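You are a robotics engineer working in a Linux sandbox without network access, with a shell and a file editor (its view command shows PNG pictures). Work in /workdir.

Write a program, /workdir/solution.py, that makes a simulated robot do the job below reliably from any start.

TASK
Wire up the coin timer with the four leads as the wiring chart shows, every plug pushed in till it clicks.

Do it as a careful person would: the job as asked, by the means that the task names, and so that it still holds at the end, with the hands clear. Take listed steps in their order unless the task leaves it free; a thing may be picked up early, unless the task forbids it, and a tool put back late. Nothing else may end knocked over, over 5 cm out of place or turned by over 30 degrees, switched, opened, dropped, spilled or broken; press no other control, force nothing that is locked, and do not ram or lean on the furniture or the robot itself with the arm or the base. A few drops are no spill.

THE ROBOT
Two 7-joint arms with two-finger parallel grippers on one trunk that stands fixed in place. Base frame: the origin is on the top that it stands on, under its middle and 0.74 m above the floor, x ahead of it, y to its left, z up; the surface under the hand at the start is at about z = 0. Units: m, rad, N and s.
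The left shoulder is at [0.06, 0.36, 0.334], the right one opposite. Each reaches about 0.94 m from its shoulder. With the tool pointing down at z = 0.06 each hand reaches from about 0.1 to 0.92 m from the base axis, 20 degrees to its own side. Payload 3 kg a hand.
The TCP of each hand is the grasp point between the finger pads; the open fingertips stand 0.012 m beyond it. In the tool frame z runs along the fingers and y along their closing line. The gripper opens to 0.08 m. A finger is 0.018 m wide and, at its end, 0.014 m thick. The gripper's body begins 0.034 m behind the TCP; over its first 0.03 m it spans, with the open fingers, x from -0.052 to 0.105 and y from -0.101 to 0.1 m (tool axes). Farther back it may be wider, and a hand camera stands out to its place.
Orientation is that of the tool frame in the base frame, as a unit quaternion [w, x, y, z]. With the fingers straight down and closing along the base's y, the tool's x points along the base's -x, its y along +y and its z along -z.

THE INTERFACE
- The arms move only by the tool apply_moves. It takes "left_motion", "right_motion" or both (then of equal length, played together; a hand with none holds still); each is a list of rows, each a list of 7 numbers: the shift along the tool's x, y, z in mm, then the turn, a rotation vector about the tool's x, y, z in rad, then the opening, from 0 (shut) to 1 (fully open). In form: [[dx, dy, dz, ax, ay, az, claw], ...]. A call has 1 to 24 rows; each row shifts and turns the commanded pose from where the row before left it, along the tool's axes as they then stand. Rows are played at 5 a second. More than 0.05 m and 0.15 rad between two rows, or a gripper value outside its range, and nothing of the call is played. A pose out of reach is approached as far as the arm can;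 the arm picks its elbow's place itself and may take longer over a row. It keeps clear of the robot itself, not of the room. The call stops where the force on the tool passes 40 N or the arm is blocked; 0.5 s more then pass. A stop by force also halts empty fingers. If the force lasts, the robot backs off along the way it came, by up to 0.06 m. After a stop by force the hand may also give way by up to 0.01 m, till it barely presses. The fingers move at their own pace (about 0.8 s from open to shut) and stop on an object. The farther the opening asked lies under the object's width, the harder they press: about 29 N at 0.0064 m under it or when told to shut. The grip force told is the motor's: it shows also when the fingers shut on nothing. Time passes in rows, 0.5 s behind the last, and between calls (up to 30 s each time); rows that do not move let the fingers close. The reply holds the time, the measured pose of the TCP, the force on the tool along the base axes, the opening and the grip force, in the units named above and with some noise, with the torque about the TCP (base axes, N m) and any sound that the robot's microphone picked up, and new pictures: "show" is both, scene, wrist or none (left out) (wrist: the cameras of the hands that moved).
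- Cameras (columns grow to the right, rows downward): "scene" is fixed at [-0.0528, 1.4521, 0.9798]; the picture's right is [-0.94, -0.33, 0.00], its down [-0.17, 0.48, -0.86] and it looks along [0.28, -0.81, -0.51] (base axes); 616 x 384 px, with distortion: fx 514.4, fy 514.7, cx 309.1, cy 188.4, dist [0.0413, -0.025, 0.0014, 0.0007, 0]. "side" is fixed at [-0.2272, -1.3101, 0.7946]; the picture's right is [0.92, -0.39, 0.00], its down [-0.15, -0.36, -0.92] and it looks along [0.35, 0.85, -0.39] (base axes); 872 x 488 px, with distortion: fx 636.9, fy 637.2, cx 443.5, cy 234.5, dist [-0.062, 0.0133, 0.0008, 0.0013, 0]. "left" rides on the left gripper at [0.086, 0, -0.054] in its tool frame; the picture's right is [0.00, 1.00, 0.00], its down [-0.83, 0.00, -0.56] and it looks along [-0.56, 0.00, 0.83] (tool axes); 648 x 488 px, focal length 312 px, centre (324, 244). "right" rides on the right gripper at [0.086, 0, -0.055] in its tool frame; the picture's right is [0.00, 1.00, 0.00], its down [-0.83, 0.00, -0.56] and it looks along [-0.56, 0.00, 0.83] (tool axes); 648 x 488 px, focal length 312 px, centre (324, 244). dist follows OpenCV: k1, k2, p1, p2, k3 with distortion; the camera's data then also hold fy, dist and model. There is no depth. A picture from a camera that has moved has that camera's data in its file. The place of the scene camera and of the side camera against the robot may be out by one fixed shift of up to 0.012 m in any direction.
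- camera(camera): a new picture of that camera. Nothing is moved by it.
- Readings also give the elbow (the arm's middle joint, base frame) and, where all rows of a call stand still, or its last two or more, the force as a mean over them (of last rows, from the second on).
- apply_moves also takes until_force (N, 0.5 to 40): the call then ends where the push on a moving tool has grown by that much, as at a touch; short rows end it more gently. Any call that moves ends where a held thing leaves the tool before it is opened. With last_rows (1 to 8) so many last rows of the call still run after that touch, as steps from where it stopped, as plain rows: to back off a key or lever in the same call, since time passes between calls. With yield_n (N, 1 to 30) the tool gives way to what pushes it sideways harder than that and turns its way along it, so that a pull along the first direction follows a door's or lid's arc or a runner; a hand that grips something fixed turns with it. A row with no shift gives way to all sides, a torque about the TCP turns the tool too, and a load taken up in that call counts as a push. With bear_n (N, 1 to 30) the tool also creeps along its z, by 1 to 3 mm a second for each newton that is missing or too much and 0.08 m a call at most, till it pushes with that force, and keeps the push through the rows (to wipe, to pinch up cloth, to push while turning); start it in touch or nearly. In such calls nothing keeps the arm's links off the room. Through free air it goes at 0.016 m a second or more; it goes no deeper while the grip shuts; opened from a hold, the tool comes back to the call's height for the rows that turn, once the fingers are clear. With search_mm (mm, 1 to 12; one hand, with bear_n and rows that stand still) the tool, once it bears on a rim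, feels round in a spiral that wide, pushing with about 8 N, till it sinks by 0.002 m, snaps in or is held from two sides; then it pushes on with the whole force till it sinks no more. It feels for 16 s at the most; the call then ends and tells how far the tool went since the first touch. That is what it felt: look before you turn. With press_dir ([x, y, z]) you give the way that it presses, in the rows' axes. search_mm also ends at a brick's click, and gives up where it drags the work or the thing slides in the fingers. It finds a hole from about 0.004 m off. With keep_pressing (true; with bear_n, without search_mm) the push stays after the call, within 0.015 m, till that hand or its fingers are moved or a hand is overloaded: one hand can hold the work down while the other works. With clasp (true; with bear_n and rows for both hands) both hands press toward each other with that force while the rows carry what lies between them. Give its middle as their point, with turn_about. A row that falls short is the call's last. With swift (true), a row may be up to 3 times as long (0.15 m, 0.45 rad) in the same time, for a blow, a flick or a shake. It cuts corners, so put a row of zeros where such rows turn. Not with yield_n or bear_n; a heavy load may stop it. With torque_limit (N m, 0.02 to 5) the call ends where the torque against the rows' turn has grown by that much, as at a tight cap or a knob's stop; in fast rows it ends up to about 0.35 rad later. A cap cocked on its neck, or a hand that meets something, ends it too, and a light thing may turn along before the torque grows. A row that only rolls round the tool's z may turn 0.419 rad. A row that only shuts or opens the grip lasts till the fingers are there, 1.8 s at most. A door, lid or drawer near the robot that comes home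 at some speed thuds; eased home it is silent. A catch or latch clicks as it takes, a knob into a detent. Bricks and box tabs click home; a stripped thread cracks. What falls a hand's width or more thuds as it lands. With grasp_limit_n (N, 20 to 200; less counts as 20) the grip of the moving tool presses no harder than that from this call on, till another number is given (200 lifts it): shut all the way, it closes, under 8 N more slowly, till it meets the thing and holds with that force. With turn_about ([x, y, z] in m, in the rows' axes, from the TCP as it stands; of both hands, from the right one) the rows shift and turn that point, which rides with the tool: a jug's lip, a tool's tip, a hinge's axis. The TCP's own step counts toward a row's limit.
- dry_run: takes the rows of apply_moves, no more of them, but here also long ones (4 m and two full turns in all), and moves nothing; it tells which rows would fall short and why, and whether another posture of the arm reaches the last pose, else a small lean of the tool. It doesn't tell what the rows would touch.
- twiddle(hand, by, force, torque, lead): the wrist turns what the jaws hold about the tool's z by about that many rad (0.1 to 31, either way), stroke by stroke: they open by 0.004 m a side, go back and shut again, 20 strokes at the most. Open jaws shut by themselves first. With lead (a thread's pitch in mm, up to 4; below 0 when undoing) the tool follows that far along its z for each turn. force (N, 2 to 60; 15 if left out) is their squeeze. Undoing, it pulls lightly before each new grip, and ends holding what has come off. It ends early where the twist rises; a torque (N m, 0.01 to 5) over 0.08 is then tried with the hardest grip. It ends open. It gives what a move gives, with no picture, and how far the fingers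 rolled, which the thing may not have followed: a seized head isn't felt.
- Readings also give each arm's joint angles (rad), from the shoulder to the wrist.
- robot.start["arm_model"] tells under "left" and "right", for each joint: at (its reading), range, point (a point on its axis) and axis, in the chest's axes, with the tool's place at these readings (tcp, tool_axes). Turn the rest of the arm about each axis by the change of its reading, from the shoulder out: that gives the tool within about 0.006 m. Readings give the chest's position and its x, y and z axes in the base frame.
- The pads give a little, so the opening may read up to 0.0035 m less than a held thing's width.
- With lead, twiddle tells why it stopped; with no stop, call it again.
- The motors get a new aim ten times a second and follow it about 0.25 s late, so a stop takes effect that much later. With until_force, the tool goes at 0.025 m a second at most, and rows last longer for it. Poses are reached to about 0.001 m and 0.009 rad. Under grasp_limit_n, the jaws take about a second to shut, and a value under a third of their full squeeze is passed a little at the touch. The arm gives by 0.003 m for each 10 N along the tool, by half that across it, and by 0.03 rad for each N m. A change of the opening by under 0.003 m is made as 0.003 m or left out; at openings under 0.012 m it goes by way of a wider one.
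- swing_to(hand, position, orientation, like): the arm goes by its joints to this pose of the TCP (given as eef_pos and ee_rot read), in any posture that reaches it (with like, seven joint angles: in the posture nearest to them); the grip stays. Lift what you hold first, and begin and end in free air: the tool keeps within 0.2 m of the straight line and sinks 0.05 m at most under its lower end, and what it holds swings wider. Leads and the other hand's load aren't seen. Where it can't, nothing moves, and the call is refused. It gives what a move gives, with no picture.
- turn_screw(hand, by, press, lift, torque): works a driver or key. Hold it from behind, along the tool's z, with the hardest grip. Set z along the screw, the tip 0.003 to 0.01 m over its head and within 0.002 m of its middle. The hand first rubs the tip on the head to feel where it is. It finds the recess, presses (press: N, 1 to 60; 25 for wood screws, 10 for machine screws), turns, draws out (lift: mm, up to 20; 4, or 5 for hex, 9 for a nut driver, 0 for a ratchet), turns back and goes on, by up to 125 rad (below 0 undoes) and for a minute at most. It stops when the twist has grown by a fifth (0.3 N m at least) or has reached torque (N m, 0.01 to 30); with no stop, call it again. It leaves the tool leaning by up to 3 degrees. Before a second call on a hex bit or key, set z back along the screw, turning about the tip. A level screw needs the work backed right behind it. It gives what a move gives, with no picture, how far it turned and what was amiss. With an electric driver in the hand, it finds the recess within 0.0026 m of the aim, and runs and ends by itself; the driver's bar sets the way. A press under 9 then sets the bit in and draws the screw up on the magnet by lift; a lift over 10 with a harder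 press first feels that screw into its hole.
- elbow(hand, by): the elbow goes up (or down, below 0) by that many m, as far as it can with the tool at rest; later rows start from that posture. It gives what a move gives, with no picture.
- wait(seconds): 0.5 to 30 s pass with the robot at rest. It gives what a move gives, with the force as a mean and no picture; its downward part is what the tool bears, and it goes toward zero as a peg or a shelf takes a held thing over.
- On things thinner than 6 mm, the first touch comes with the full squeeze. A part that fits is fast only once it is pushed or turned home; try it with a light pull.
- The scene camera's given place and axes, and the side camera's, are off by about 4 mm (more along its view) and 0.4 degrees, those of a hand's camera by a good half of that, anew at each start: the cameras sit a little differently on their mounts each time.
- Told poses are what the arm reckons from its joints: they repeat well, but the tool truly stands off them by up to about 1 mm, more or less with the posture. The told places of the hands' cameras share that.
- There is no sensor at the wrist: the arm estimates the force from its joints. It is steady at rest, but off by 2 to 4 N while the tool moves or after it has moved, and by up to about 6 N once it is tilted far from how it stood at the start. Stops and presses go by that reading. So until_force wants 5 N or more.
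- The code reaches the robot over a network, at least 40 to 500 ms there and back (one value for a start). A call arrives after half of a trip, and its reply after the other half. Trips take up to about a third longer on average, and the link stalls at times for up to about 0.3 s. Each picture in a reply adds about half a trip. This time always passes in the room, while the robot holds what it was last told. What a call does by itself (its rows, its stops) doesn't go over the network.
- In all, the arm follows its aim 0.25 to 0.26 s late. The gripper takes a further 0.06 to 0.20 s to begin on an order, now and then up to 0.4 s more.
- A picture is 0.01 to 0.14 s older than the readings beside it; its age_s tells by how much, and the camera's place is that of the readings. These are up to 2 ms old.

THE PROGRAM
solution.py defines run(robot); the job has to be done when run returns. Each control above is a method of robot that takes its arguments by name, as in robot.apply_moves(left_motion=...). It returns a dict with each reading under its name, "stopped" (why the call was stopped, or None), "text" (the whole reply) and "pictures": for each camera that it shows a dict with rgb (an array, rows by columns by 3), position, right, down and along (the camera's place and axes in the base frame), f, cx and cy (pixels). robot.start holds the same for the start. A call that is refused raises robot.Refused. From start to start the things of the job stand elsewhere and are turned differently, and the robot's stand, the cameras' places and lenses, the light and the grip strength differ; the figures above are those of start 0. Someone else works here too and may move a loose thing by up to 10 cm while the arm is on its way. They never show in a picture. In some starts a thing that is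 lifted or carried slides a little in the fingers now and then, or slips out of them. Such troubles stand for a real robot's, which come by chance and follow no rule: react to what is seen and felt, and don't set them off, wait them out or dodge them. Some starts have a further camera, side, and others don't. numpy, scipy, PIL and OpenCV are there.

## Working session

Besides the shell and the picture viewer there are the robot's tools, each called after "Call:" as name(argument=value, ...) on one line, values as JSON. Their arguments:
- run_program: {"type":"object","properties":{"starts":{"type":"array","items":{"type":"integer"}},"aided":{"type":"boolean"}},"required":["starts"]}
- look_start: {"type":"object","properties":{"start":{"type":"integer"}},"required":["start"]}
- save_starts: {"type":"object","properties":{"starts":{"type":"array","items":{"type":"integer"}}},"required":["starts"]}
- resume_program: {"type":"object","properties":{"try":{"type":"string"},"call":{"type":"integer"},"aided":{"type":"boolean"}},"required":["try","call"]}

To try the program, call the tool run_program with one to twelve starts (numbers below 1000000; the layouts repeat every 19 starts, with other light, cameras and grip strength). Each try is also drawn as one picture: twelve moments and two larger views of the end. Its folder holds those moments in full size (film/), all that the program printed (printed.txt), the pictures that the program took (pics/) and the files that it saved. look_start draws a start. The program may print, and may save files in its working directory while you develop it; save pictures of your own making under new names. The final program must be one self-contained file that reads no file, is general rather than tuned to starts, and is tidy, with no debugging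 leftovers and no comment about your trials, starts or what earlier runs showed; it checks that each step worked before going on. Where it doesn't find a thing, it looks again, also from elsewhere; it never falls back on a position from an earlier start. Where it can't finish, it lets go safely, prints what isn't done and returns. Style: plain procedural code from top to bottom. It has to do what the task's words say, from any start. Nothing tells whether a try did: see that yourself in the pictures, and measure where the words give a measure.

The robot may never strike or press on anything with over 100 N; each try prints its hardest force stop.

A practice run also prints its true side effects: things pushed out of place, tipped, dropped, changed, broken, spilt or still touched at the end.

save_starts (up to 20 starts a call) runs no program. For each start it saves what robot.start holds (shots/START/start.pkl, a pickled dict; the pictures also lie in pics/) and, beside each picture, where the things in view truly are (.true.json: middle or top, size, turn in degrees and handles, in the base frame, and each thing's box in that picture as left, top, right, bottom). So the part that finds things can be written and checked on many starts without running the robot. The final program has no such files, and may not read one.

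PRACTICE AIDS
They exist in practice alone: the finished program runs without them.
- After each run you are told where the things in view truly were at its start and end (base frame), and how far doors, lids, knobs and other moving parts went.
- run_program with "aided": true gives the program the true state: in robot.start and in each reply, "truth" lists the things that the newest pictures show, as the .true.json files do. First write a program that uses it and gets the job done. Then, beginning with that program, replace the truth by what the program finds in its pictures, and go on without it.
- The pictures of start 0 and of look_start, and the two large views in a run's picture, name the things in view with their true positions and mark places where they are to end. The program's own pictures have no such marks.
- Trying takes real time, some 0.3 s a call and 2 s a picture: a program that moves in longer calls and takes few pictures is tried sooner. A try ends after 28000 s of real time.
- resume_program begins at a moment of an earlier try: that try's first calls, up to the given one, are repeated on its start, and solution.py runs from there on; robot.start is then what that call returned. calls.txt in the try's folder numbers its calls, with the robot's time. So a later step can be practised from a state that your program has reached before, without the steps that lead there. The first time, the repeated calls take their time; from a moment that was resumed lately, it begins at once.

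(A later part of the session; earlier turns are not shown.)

View /workdir/dev/m_scene.jpg

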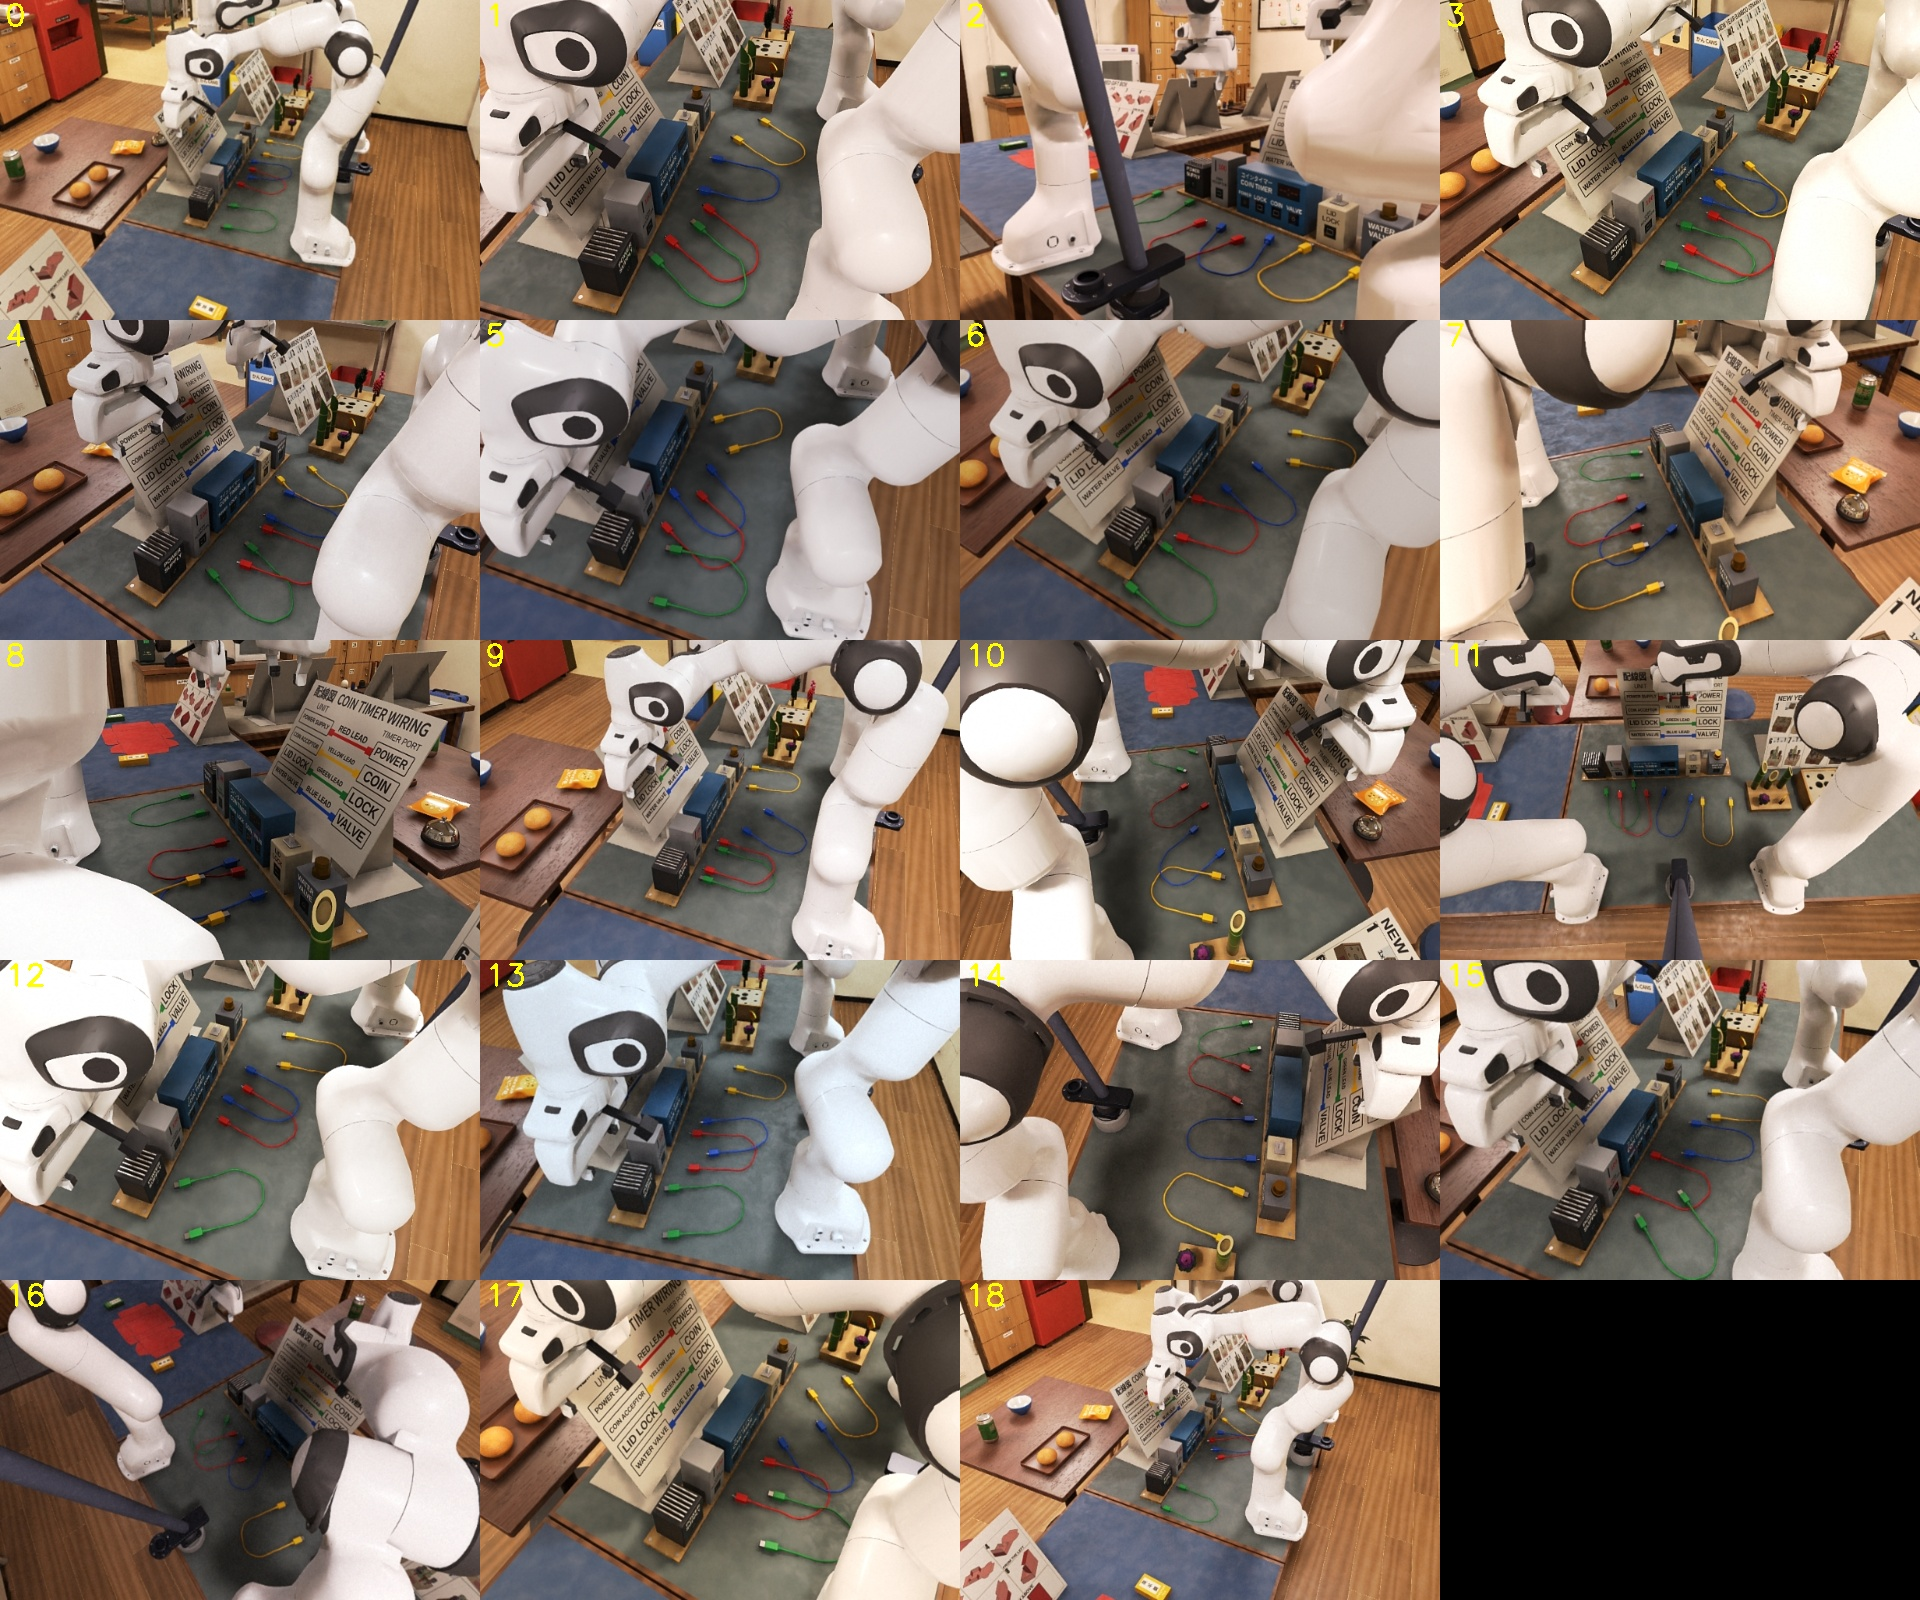

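View /workdir/dev/m_left.jpg

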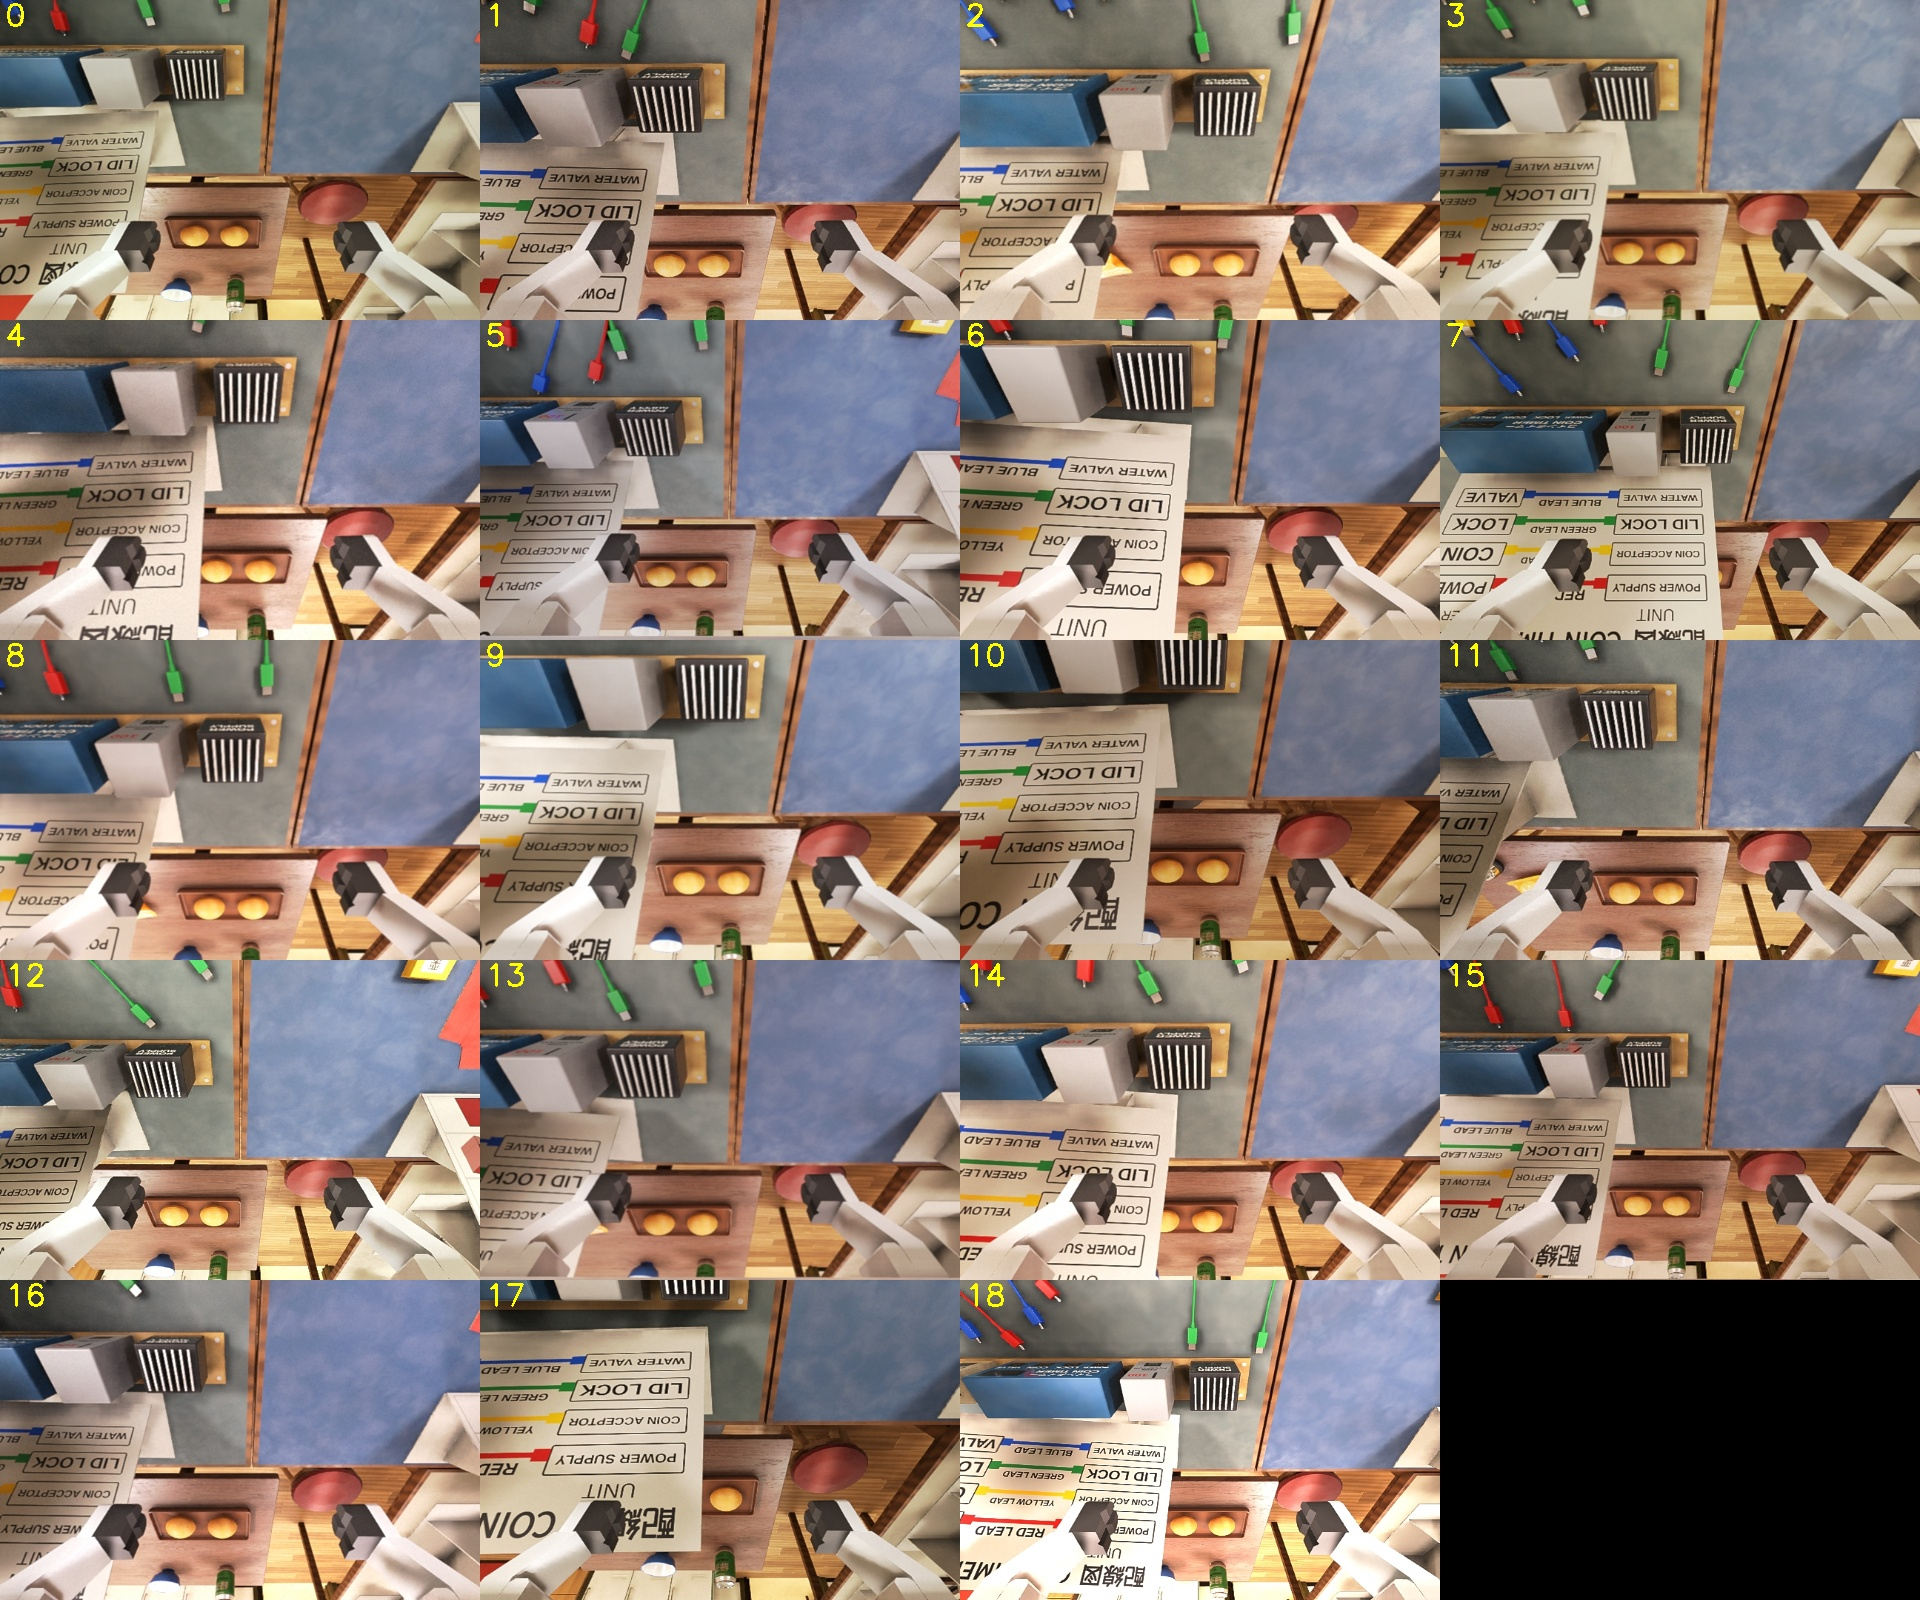

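```bash
cd /workdir; cat > dev/lib0.py <<'E'
import numpy as np, cv2, pickle, time
from scipy.spatial.transform import Rotation as Rot
def pose(r,h):
    q=r[h+'_ee_rot']
    return np.array(r[h+'_eef_pos'],float), Rot.from_quat([q[1],q[2],q[3],q[0]]).as_matrix()
def tool(yaw=0,pitch=0,flip=False):
    R=np.diag([-1.,1,-1]) if not flip else np.diag([1.,-1,-1])
    return Rot.from_euler('z',yaw,degrees=True).as_matrix()@Rot.from_euler('y',-pitch,degrees=True).as_matrix()@R
def rows_to(p0,R0,p1,R1,claw,step=0.04,turn=0.13,n=None):
    rv=Rot.from_matrix(R0.T@R1).as_rotvec()
    n=n or max(1,int(np.ceil(max(np.linalg.norm(p1-p0)/step,np.linalg.norm(rv)/turn))))
    rows=[];R=R0
    for i in range(n):
        rows.append([*(R.T@(p1-p0)/n*1000),*(rv/n),claw]); R=R@Rot.from_rotvec(rv/n).as_matrix()
    return [[float(v) for v in r] for r in rows]
class A: pass
S=A()
def go(h,p,R,claw=1.0,step=0.04,turn=0.13,**kw):
    p0,R0=pose(S.r,h)
    rows=rows_to(p0,R0,np.array(p,float),R,claw,step,turn)
    for i in range(0,len(rows),24):
        S.r=S.robot.apply_moves(**{h+'_motion':rows[i:i+24]},**kw)
        if S.r['stopped']: print('STOP',S.r['stopped']);break
    p1,R1=pose(S.r,h)
    print('go',h,np.round(p,4),'err',np.round((p1-p)*1000,1),np.round(Rot.from_matrix(R1@R.T).as_rotvec(),4),'F',S.r[h+'_force'],'w',S.r[h+'_width'],'q',S.r[h+'_joint angles'])
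    return S.r
def shot(c,name=None):
    r=S.robot.camera(camera=c)
    return r['pictures'][c]
E
cat dev/lib0.py > solution.py; cat >> solution.py <<'E'
def run(robot):
    S.robot=robot;S.r=robot.start
    go('right',[0.40,-0.14,0.40],tool());
    go('right',[0.33,-0.10,0.22],tool());shot('right')
    go('left',[0.33,0.3,0.22],tool());shot('left')
    print(S.r['text'])
    go('left',[0.36,0.25,0.12],tool(0,25));shot('left')
    go('right',[0.36,-0.12,0.12],tool(0,25));shot('right')
    go('right',[0.36,-0.2,0.25],tool(0,0))
    go('left',[0.36,0.08,0.12],tool(0,25));shot('left')
    go('left',[0.42,0.08,0.08],tool(0,15));shot('left')
    go('left',[0.42,0.28,0.08],tool(0,15));shot('left')
    go('left',[0.35,0.2,0.15],tool(0,0))
    go('right',[0.35,-0.1,0.17],tool(90,45));shot('right');shot('side');shot('scene')
    r=robot.camera(camera='left');print(r['text'],r.keys())
E
```

```text
(no output)
```

Call:
run_program(starts=[0], aided=true)

```text
start 0: the program ran to its end; ended at 20 s after 22 calls; force stops 0; side effects: none; picture: runs/002_start0/film.png
truly, at the start (base frame, m): green lead middle [0.263, 0.317, 0.003]; green plug middle [0.362, 0.394, 0.007], turned -81.0 degrees; green plug middle [0.382, 0.275, 0.007], turned -81.0 degrees; red lead middle [0.283, 0.088, 0.003]; red plug middle [0.398, 0.135, 0.007], turned -97.0 degrees; red plug middle [0.384, 0.016, 0.007], turned -97.0 degrees; blue lead middle [0.28, -0.008, 0.004]; blue plug middle [0.375, 0.071, 0.007], turned -79.0 degrees; blue plug middle [0.398, -0.047, 0.007], turned -79.0 degrees; yellow lead middle [0.26, -0.194, 0.003]; yellow plug middle [0.361, -0.12, 0.007], turned -83.0 degrees; yellow plug middle [0.377, -0.239, 0.007], turned -83.0 degrees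; wiring chart middle [0.641, 0.073, 0.163], turned -87.0 degrees
truly, at the end (base frame, m): green lead middle [0.263, 0.317, 0.003]; green plug middle [0.362, 0.394, 0.007], turned -81.0 degrees; green plug middle [0.382, 0.275, 0.007], turned -81.0 degrees; red lead middle [0.283, 0.088, 0.003]; red plug middle [0.398, 0.135, 0.007], turned -97.0 degrees; red plug middle [0.384, 0.016, 0.007], turned -97.0 degrees; blue lead middle [0.28, -0.008, 0.004]; blue plug middle [0.375, 0.071, 0.007], turned -79.0 degrees; blue plug middle [0.398, -0.047, 0.007], turned -79.0 degrees; yellow lead middle [0.26, -0.194, 0.003]; yellow plug middle [0.361, -0.12, 0.007], turned -83.0 degrees; yellow plug middle [0.377, -0.239, 0.007], turned -83.0 degrees; tall bamboo middle [0.365, -0.33, 0.099], turned -55.0 degrees; wiring chart middle [0.641, 0.073, 0.163], turned -87.0 degrees; purple kale rosette middle [0.29, -0.345, 0.044], turned -90.0 degrees; short bamboo middle [0.365, -0.385, 0.069], turned -140.0 degrees
0.4 ] err [-0.3  0.1 -0.7] [ 0.    -0.004 -0.002] F [0.6, 1.7, 0.0] w 0.0801 q [0.377, -0.492, 0.169, 2.382, 0.084, 1.241, 0.501]
go right [ 0.33 -0.1   0.22] err [-0.3 -0.3  0.5] [ 0.     0.    -0.002] F [-0.5, -0.4, 1.5] w 0.0801 q [0.457, -0.368, 0.332, 2.759, 0.175, 0.738, 0.641]
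go left [0.33 0.3  0.22] err [-0.4  0.2  0.2] [ 0.002 -0.004  0.   ] F [1.8, 1.6, 0.2] w 0.0801 q [-0.094, -0.782, 0.4, 3.035, 0.363, 0.878, -0.038]
time: 6.1
left_eef_pos: [0.3296, 0.3002, 0.2202]
left_ee_rot: [0.002, 0.0, 1.0, 0.001]
left_force: [1.8, 1.6, 0.2]
left_moment: [-0.19, 0.17, -0.1]
left_width: 0.0801
left_finger_force: 0.1
left_joint angles: [-0.094, -0.782, 0.4, 3.035, 0.363, 0.878, -0.038]
left_elbow: [-0.105, 0.3119, 0.612]
right_eef_pos: [0.3298, -0.1004, 0.2207]
right_ee_rot: [0.0, 0.0, 1.0, 0.0]
right_force: [-1.0, -0.4, 0.2]
right_moment: [-0.05, 0.0, -0.11]
right_width: 0.0801
right_finger_force: 0.1
right_joint angles: [0.457, -0.368, 0.33, 2.761, 0.175, 0.738, 0.639]
right_elbow: [0.0111, -0.354, 0.657]
left joints allow a turn about the tool's z of: [3.665, -2.618]
chest position: [0.0, -0.0001, 0.334]
chest axes: [[1.0, 0.0, 0.0], [0.0, 1.0, 0.0], [0.0, 0.0, 1.0]]
go left [0.36 0.25 0.12] err [-16.5  27.2  54.4] [0.002  0.238  0.0004] F [0.8, 1.1, -0.2] w 0.0801 q [-0.623, -1.414, 1.386, 3.033, 1.473, 1.262, -0.539]
go right [ 0.36 -0.12  0.12] err [0.1 0.7 0.7] [ 0.0007 -0.0012  0.0063] F [0.5, 0.4, 0.5] w 0.0801 q [-0.902, -0.204, 1.489, 2.787, -1.391, 0.047, 2.0]
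go right [ 0.36 -0.2   0.25] err [-1.3 -0.3 -0.6] [ 0.006  0.008 -0.006] F [-0.2, 2.4, -0.2] w 0.0801 q [0.501, -0.539, -0.012, 2.829, 0.002, 0.857, 0.494]
go left [0.36 0.08 0.12] err [-2.4 22.3  5.5] [0.002  0.0274 0.0004] F [3.1, -0.5, 2.0] w 0.0801 q [-0.454, -1.491, 1.745, 2.759, 1.735, 1.025, -0.084]
go left [0.42 0.08 0.08] err [-62.2  22.3  45.6] [ 0.004  -0.1491  0.0005] F [2.5, -1.2, 2.1] w 0.0801 q [-0.452, -1.492, 1.747, 2.759, 1.735, 1.023, -0.082]
go left [0.42 0.28 0.08] err [-35.  -99.9  25.4] [ 0.0005 -0.0859 -0.004 ] F [1.8, 0.6, 0.6] w 0.0801 q [-0.576, -1.721, 1.817, 2.838, 1.95, 1.309, -0.295]
go left [0.35 0.2  0.15] err [ 34.9 -20.3 -44.6] [ 0.     -0.3477 -0.004 ] F [1.8, 0.6, 0.5] w 0.0801 q [-0.576, -1.721, 1.817, 2.838, 1.948, 1.309, -0.293]
go right [ 0.35 -0.1   0.17] err [ 0.4 -0.5 -0.1] [-0.0031 -0.0055  0.0023] F [2.2, -0.7, 0.7] w 0.0801 q [1.85, -0.752, -1.459, 2.978, 0.298, -0.037, -1.56]
taken dict_keys(['stopped', 'text', 'taken', 'truth', 'pictures'])
```

```bash
cd /workdir; ls -R runs/002_start0; cat runs/002_start0/calls.txt; head -c 1500 runs/002_start0/printed.txt
```

```text
runs/002_start0:
calls.txt
film
film.png
pics
printed.txt
solution.py

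runs/002_start0/film:
00_0s.png
01_0s.png
02_6s.png
03_6s.png
04_12s.png
05_12s.png
06_20s.png
07_20s.png
08_20s.png
09_20s.png
10_20s.png
11_20s.png

runs/002_start0/pics:
000_left.json
000_left.png
000_right.json
000_right.png
000_scene.json
000_scene.png
000_side.json
000_side.png
003_right.json
003_right.png
006_left.json
006_left.png
008_left.json
008_left.png
010_right.json
010_right.png
014_left.json
014_left.png
016_left.json
016_left.png
018_left.json
018_left.png
022_right.json
022_right.png
023_side.json
023_side.png
024_scene.json
024_scene.png
025_left.json
025_left.png
1 2.0 s apply_moves
2 3.5 s apply_moves
3 3.6 s camera
4 6.1 s apply_moves
5 6.1 s camera
6 7.6 s apply_moves
7 7.6 s camera
8 9.5 s apply_moves
9 9.5 s camera
10 11.6 s apply_moves
11 13.5 s apply_moves
12 13.6 s camera
13 14.4 s apply_moves
14 14.4 s camera
15 15.6 s apply_moves
16 15.6 s camera
17 16.4 s apply_moves
18 19.8 s apply_moves
19 19.8 s camera
20 19.9 s camera
21 20.0 s camera
22 20.1 s camera
go right [ 0.4  -0.14  0.4 ] err [-0.3  0.1 -0.7] [ 0.    -0.004 -0.002] F [0.6, 1.7, 0.0] w 0.0801 q [0.377, -0.492, 0.169, 2.382, 0.084, 1.241, 0.501]
go right [ 0.33 -0.1   0.22] err [-0.3 -0.3  0.5] [ 0.     0.    -0.002] F [-0.5, -0.4, 1.5] w 0.0801 q [0.457, -0.368, 0.332, 2.759, 0.175, 0.738, 0.641]
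go left [0.33 0.3  0.22] err [-0.4  0.2  0.2] [ 0.002 -0.004  0.   ] F [1.8, 1.6, 0.2] w 0.0801 q [-0.094, -0.782, 0.4, 3.035, 0.363, 0.878, -0.038]
time: 6.1
left_eef_pos: [0.3296, 0.3002, 0.2202]
left_ee_rot: [0.002, 0.0, 1.0, 0.001]
left_force: [1.8, 1.6, 0.2]
left_moment: [-0.19, 0.17, -0.1]
left_width: 0.0801
left_finger_force: 0.1
left_joint angles: [-0.094, -0.782, 0.4, 3.035, 0.363, 0.878, -0.038]
left_elbow: [-0.105, 0.3119, 0.612]
right_eef_pos: [0.3298, -0.1004, 0.2207]
right_ee_rot: [0.0, 0.0, 1.0, 0.0]
right_force: [-1.0, -0.4, 0.2]
right_moment: [-0.05, 0.0, -0.11]
right_width: 0.0801
right_finger_force: 0.1
right_joint angles: [0.457, -0.368, 0.33, 2.761, 0.175, 0.738, 0.639]
right_elbow: [0.0111, -0.354, 0.657]
left joints allow a turn about the tool's z of: [3.665, -2.618]
chest position: [0.0, -0.0001, 0.334]
chest axes: [[1.0, 0.0, 0.0], [0.0, 1.0, 0.0], [0.0, 0.0, 1.0]]
go left [0.36 0.25 0.12] err [-16.5  27.2  54.4] [0.002  0.238  0.0004] F [0.8, 1.1, -0.2] w 0.0801 q [-0.623, -1.414, 1.386, 3.033, 1.473, 1.262, -0.539]
go right [ 0.36 -0.12  0.12] err [0.1 0.7 0.7] [ 0.0007 -0.0012  0.0063] F [0.5, 0.4, 0.5] w 0.0801 q [-0.902, -0.204, 1.489, 2.787, -
```

View /workdir/runs/002_start0/film.png

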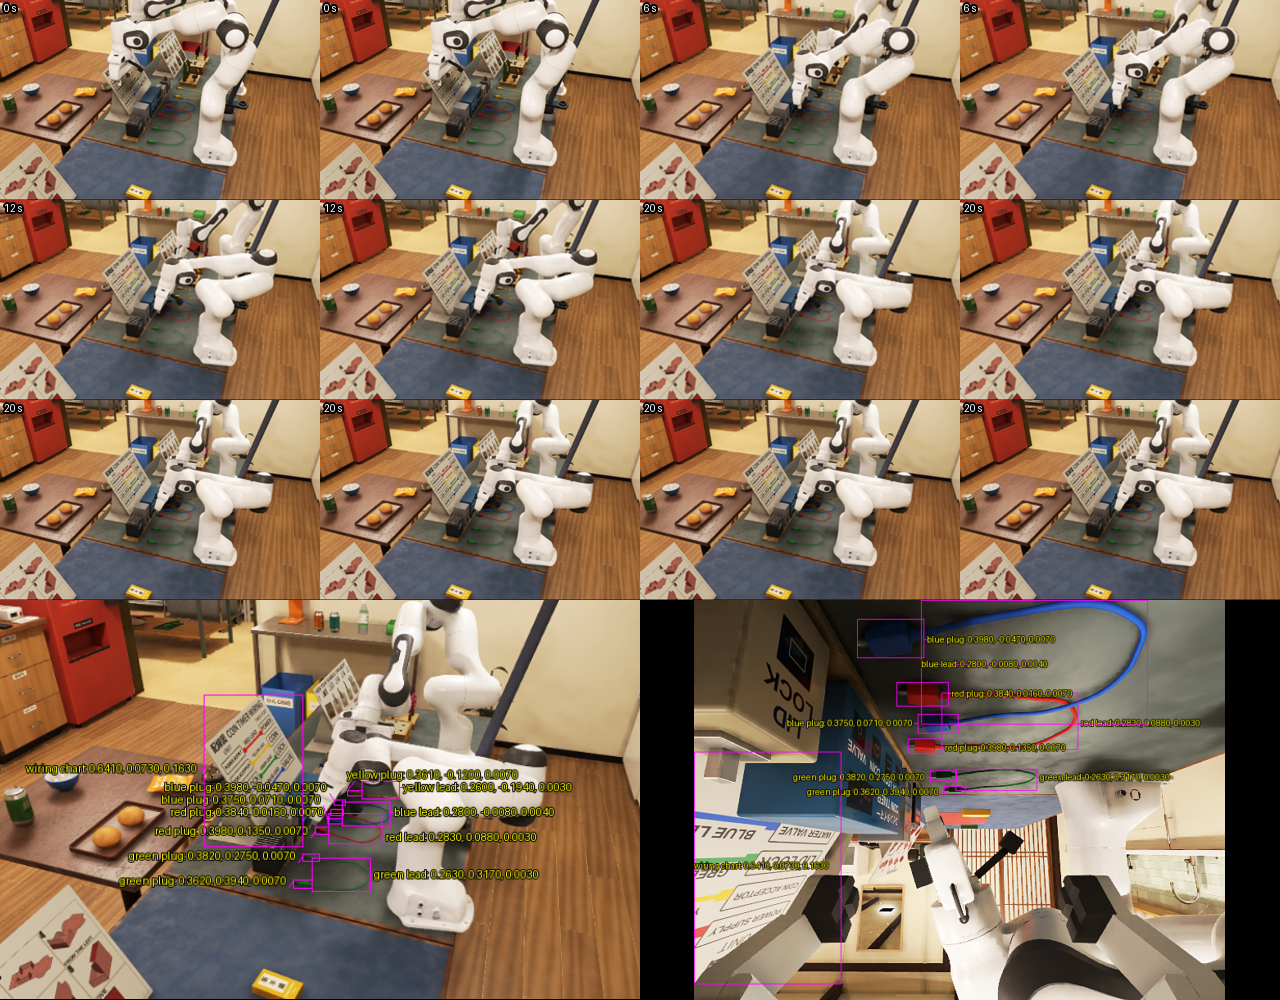

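```bash
cd /workdir; cat > dev/sheet.py <<'E'
import sys,cv2,numpy as np
# sheet.py out cols scale rot files...
out,cols,sc,rot=sys.argv[1],int(sys.argv[2]),float(sys.argv[3]),int(sys.argv[4])
ims=[]
for f in sys.argv[5:]:
    im=cv2.imread(f)
    if rot: im=im[::-1,::-1]
    im=cv2.resize(im,(int(648*sc),int(488*sc)),interpolation=cv2.INTER_CUBIC if sc>1 else cv2.INTER_AREA)
    cv2.putText(im,f.split('/')[-1][:-4],(5,18),0,.6,(0,255,255),2);ims.append(im)
while len(ims)%cols: ims.append(ims[0]*0)
cv2.imwrite(out,np.vstack([np.hstack(ims[r:r+cols]) for r in range(0,len(ims),cols)]))
E
cd runs/002_start0/pics; python3 ../../../dev/sheet.py ../../../dev/s.png 2 1.3 1 003_right.png 006_left.png 008_left.png 010_right.png 014_left.png 022_right.png
```

```text
(no output)
```

View /workdir/dev/s.png

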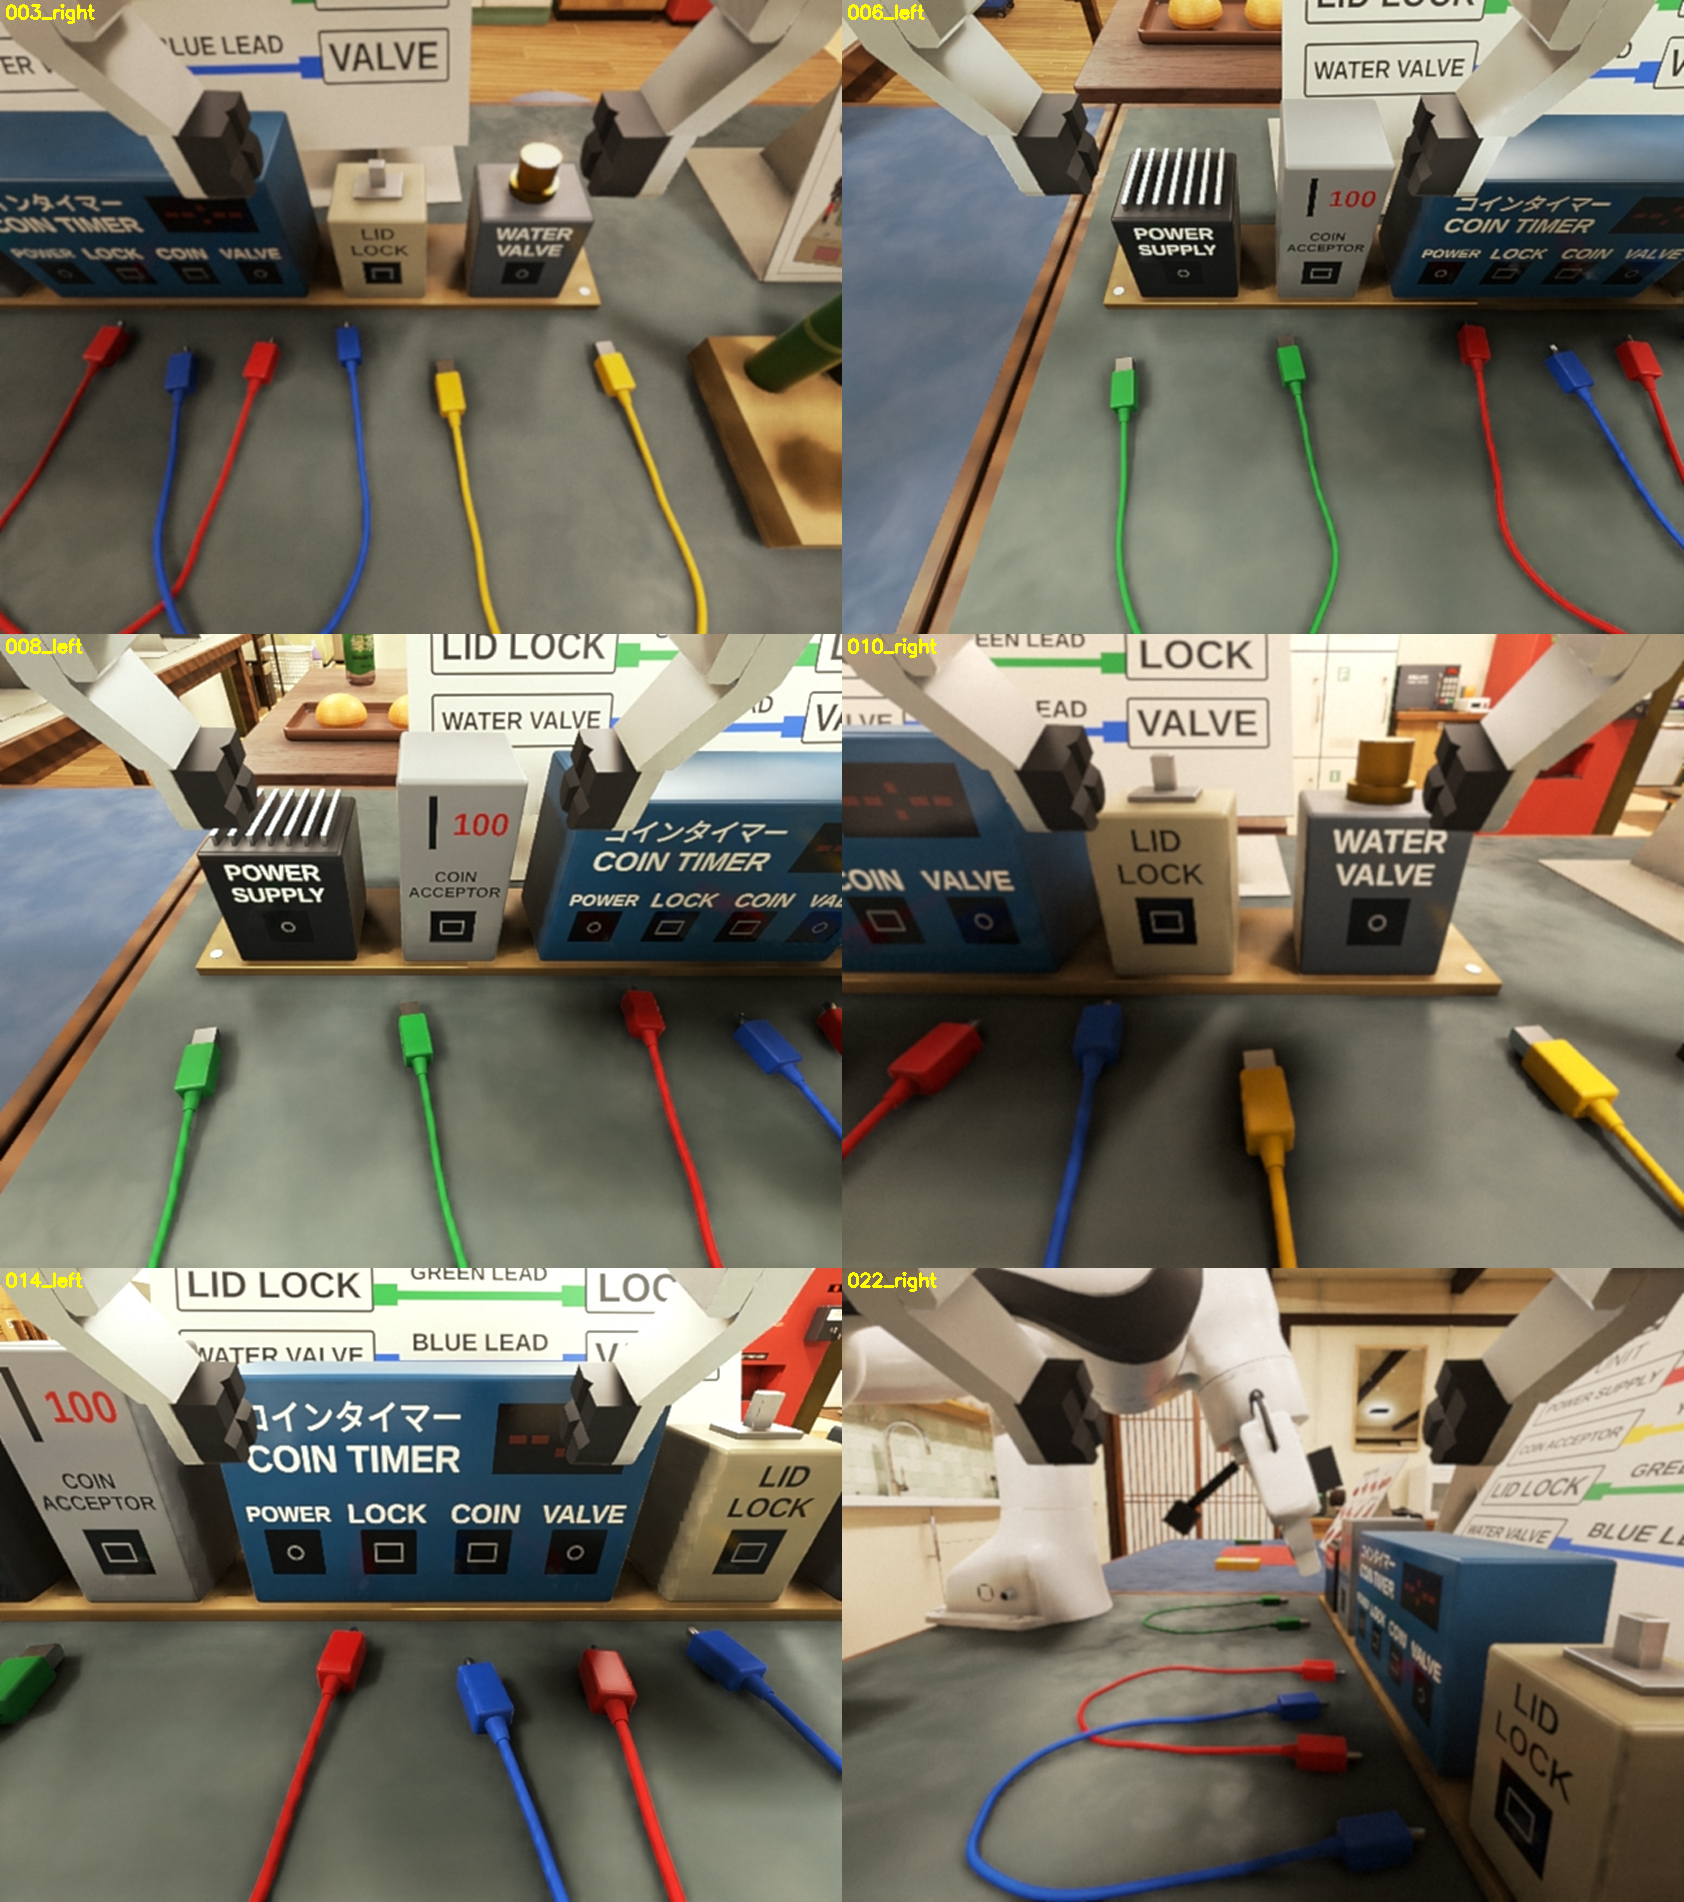

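```bash
cd /workdir; cat > dev/cam.py <<'E'
import numpy as np, cv2, json
def load(f):
    f=f[:-4] if f.endswith('.png') else f
    d=json.load(open(f+'.json'))
    d={k:(np.array(v,float) if isinstance(v,list) else v) for k,v in d.items()}
    d['rgb']=cv2.imread(f+'.png')[...,::-1].copy()
    return d
def proj(c,P):
    d=np.asarray(P,float)-c['position']
    z=d@c['along']
    return np.stack([c['cx']+c['f']*(d@c['right'])/z,c['cy']+c['f']*(d@c['down'])/z],-1)
def ray(c,uv):
    uv=np.asarray(uv,float)
    return c['along']+((uv[...,0:1]-c['cx'])*c['right']+(uv[...,1:2]-c['cy'])*c['down'])/c['f']
def warp(c,O,U,V,w,h):
    g=np.mgrid[0:h,0:w].astype(float)
    P=np.array(O)+g[1][...,None]*np.array(U)+g[0][...,None]*np.array(V)
    uv=proj(c,P).astype(np.float32)
    return cv2.remap(c['rgb'],uv[...,0],uv[...,1],cv2.INTER_CUBIC)
def tri(obs):
    A=np.zeros((3,3));b=np.zeros(3)
    for c,uv in obs:
        d=ray(c,uv);d/=np.linalg.norm(d);M=np.eye(3)-np.outer(d,d);A+=M;b+=M@c['position']
    return np.linalg.solve(A,b)
E
cat > dev/t1.py <<'E'
from cam import *
D='/workdir/runs/002_start0/pics/'
C={n:load(D+n) for n in ['003_right','006_left','008_left','010_right','014_left','016_left','022_right']}
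def px(x,y,col,row): return np.array([647.5-(x-842*col)/1.3,487.5-(y-634*row)/1.3])
print('valve',tri([(C['003_right'],px(259,273,0,0)),(C['010_right'],px(983,921,1,1)),(C['014_left'],px(575,1552,0,2))]))
print('power',tri([(C['006_left'],px(1441,273,1,0)),(C['008_left'],px(594,927,0,1)),(C['014_left'],px(296,1552,0,2))]))
print('wv',tri([(C['003_right'],px(521,273,0,0)),(C['010_right'],px(1377,922,1,1))]))
print('ps',tri([(C['006_left'],px(1183,273,1,0)),(C['008_left'],px(288,927,0,1))]))
print('ca',tri([(C['006_left'],px(1321,273,1,0)),(C['008_left'],px(451,927,0,1)),(C['014_left'],px(119,1552,0,2))]))
print('ll',tri([(C['003_right'],px(382,273,0,0)),(C['010_right'],px(1166,922,1,1)),(C['014_left'],px(749,1552,0,2))]))
ims=[warp(C[n],[0.455,0.42,0.17],[0,-.0004,0],[0,0,-.0004],1700,450) for n in ['008_left','014_left','010_right']]
cv2.imwrite('s.png',np.vstack(ims)[...,::-1])
E
cd dev; python3 t1.py
```

```text
valve [0.44399797 0.02183809 0.04175074]
power [0.44265657 0.16739194 0.04253173]
wv [ 0.44336992 -0.17641123  0.0413195 ]
ps [0.44007165 0.36009325 0.04476982]
ca [0.44151549 0.25777666 0.04378981]
ll [ 0.44552462 -0.07038892  0.0403427 ]
```

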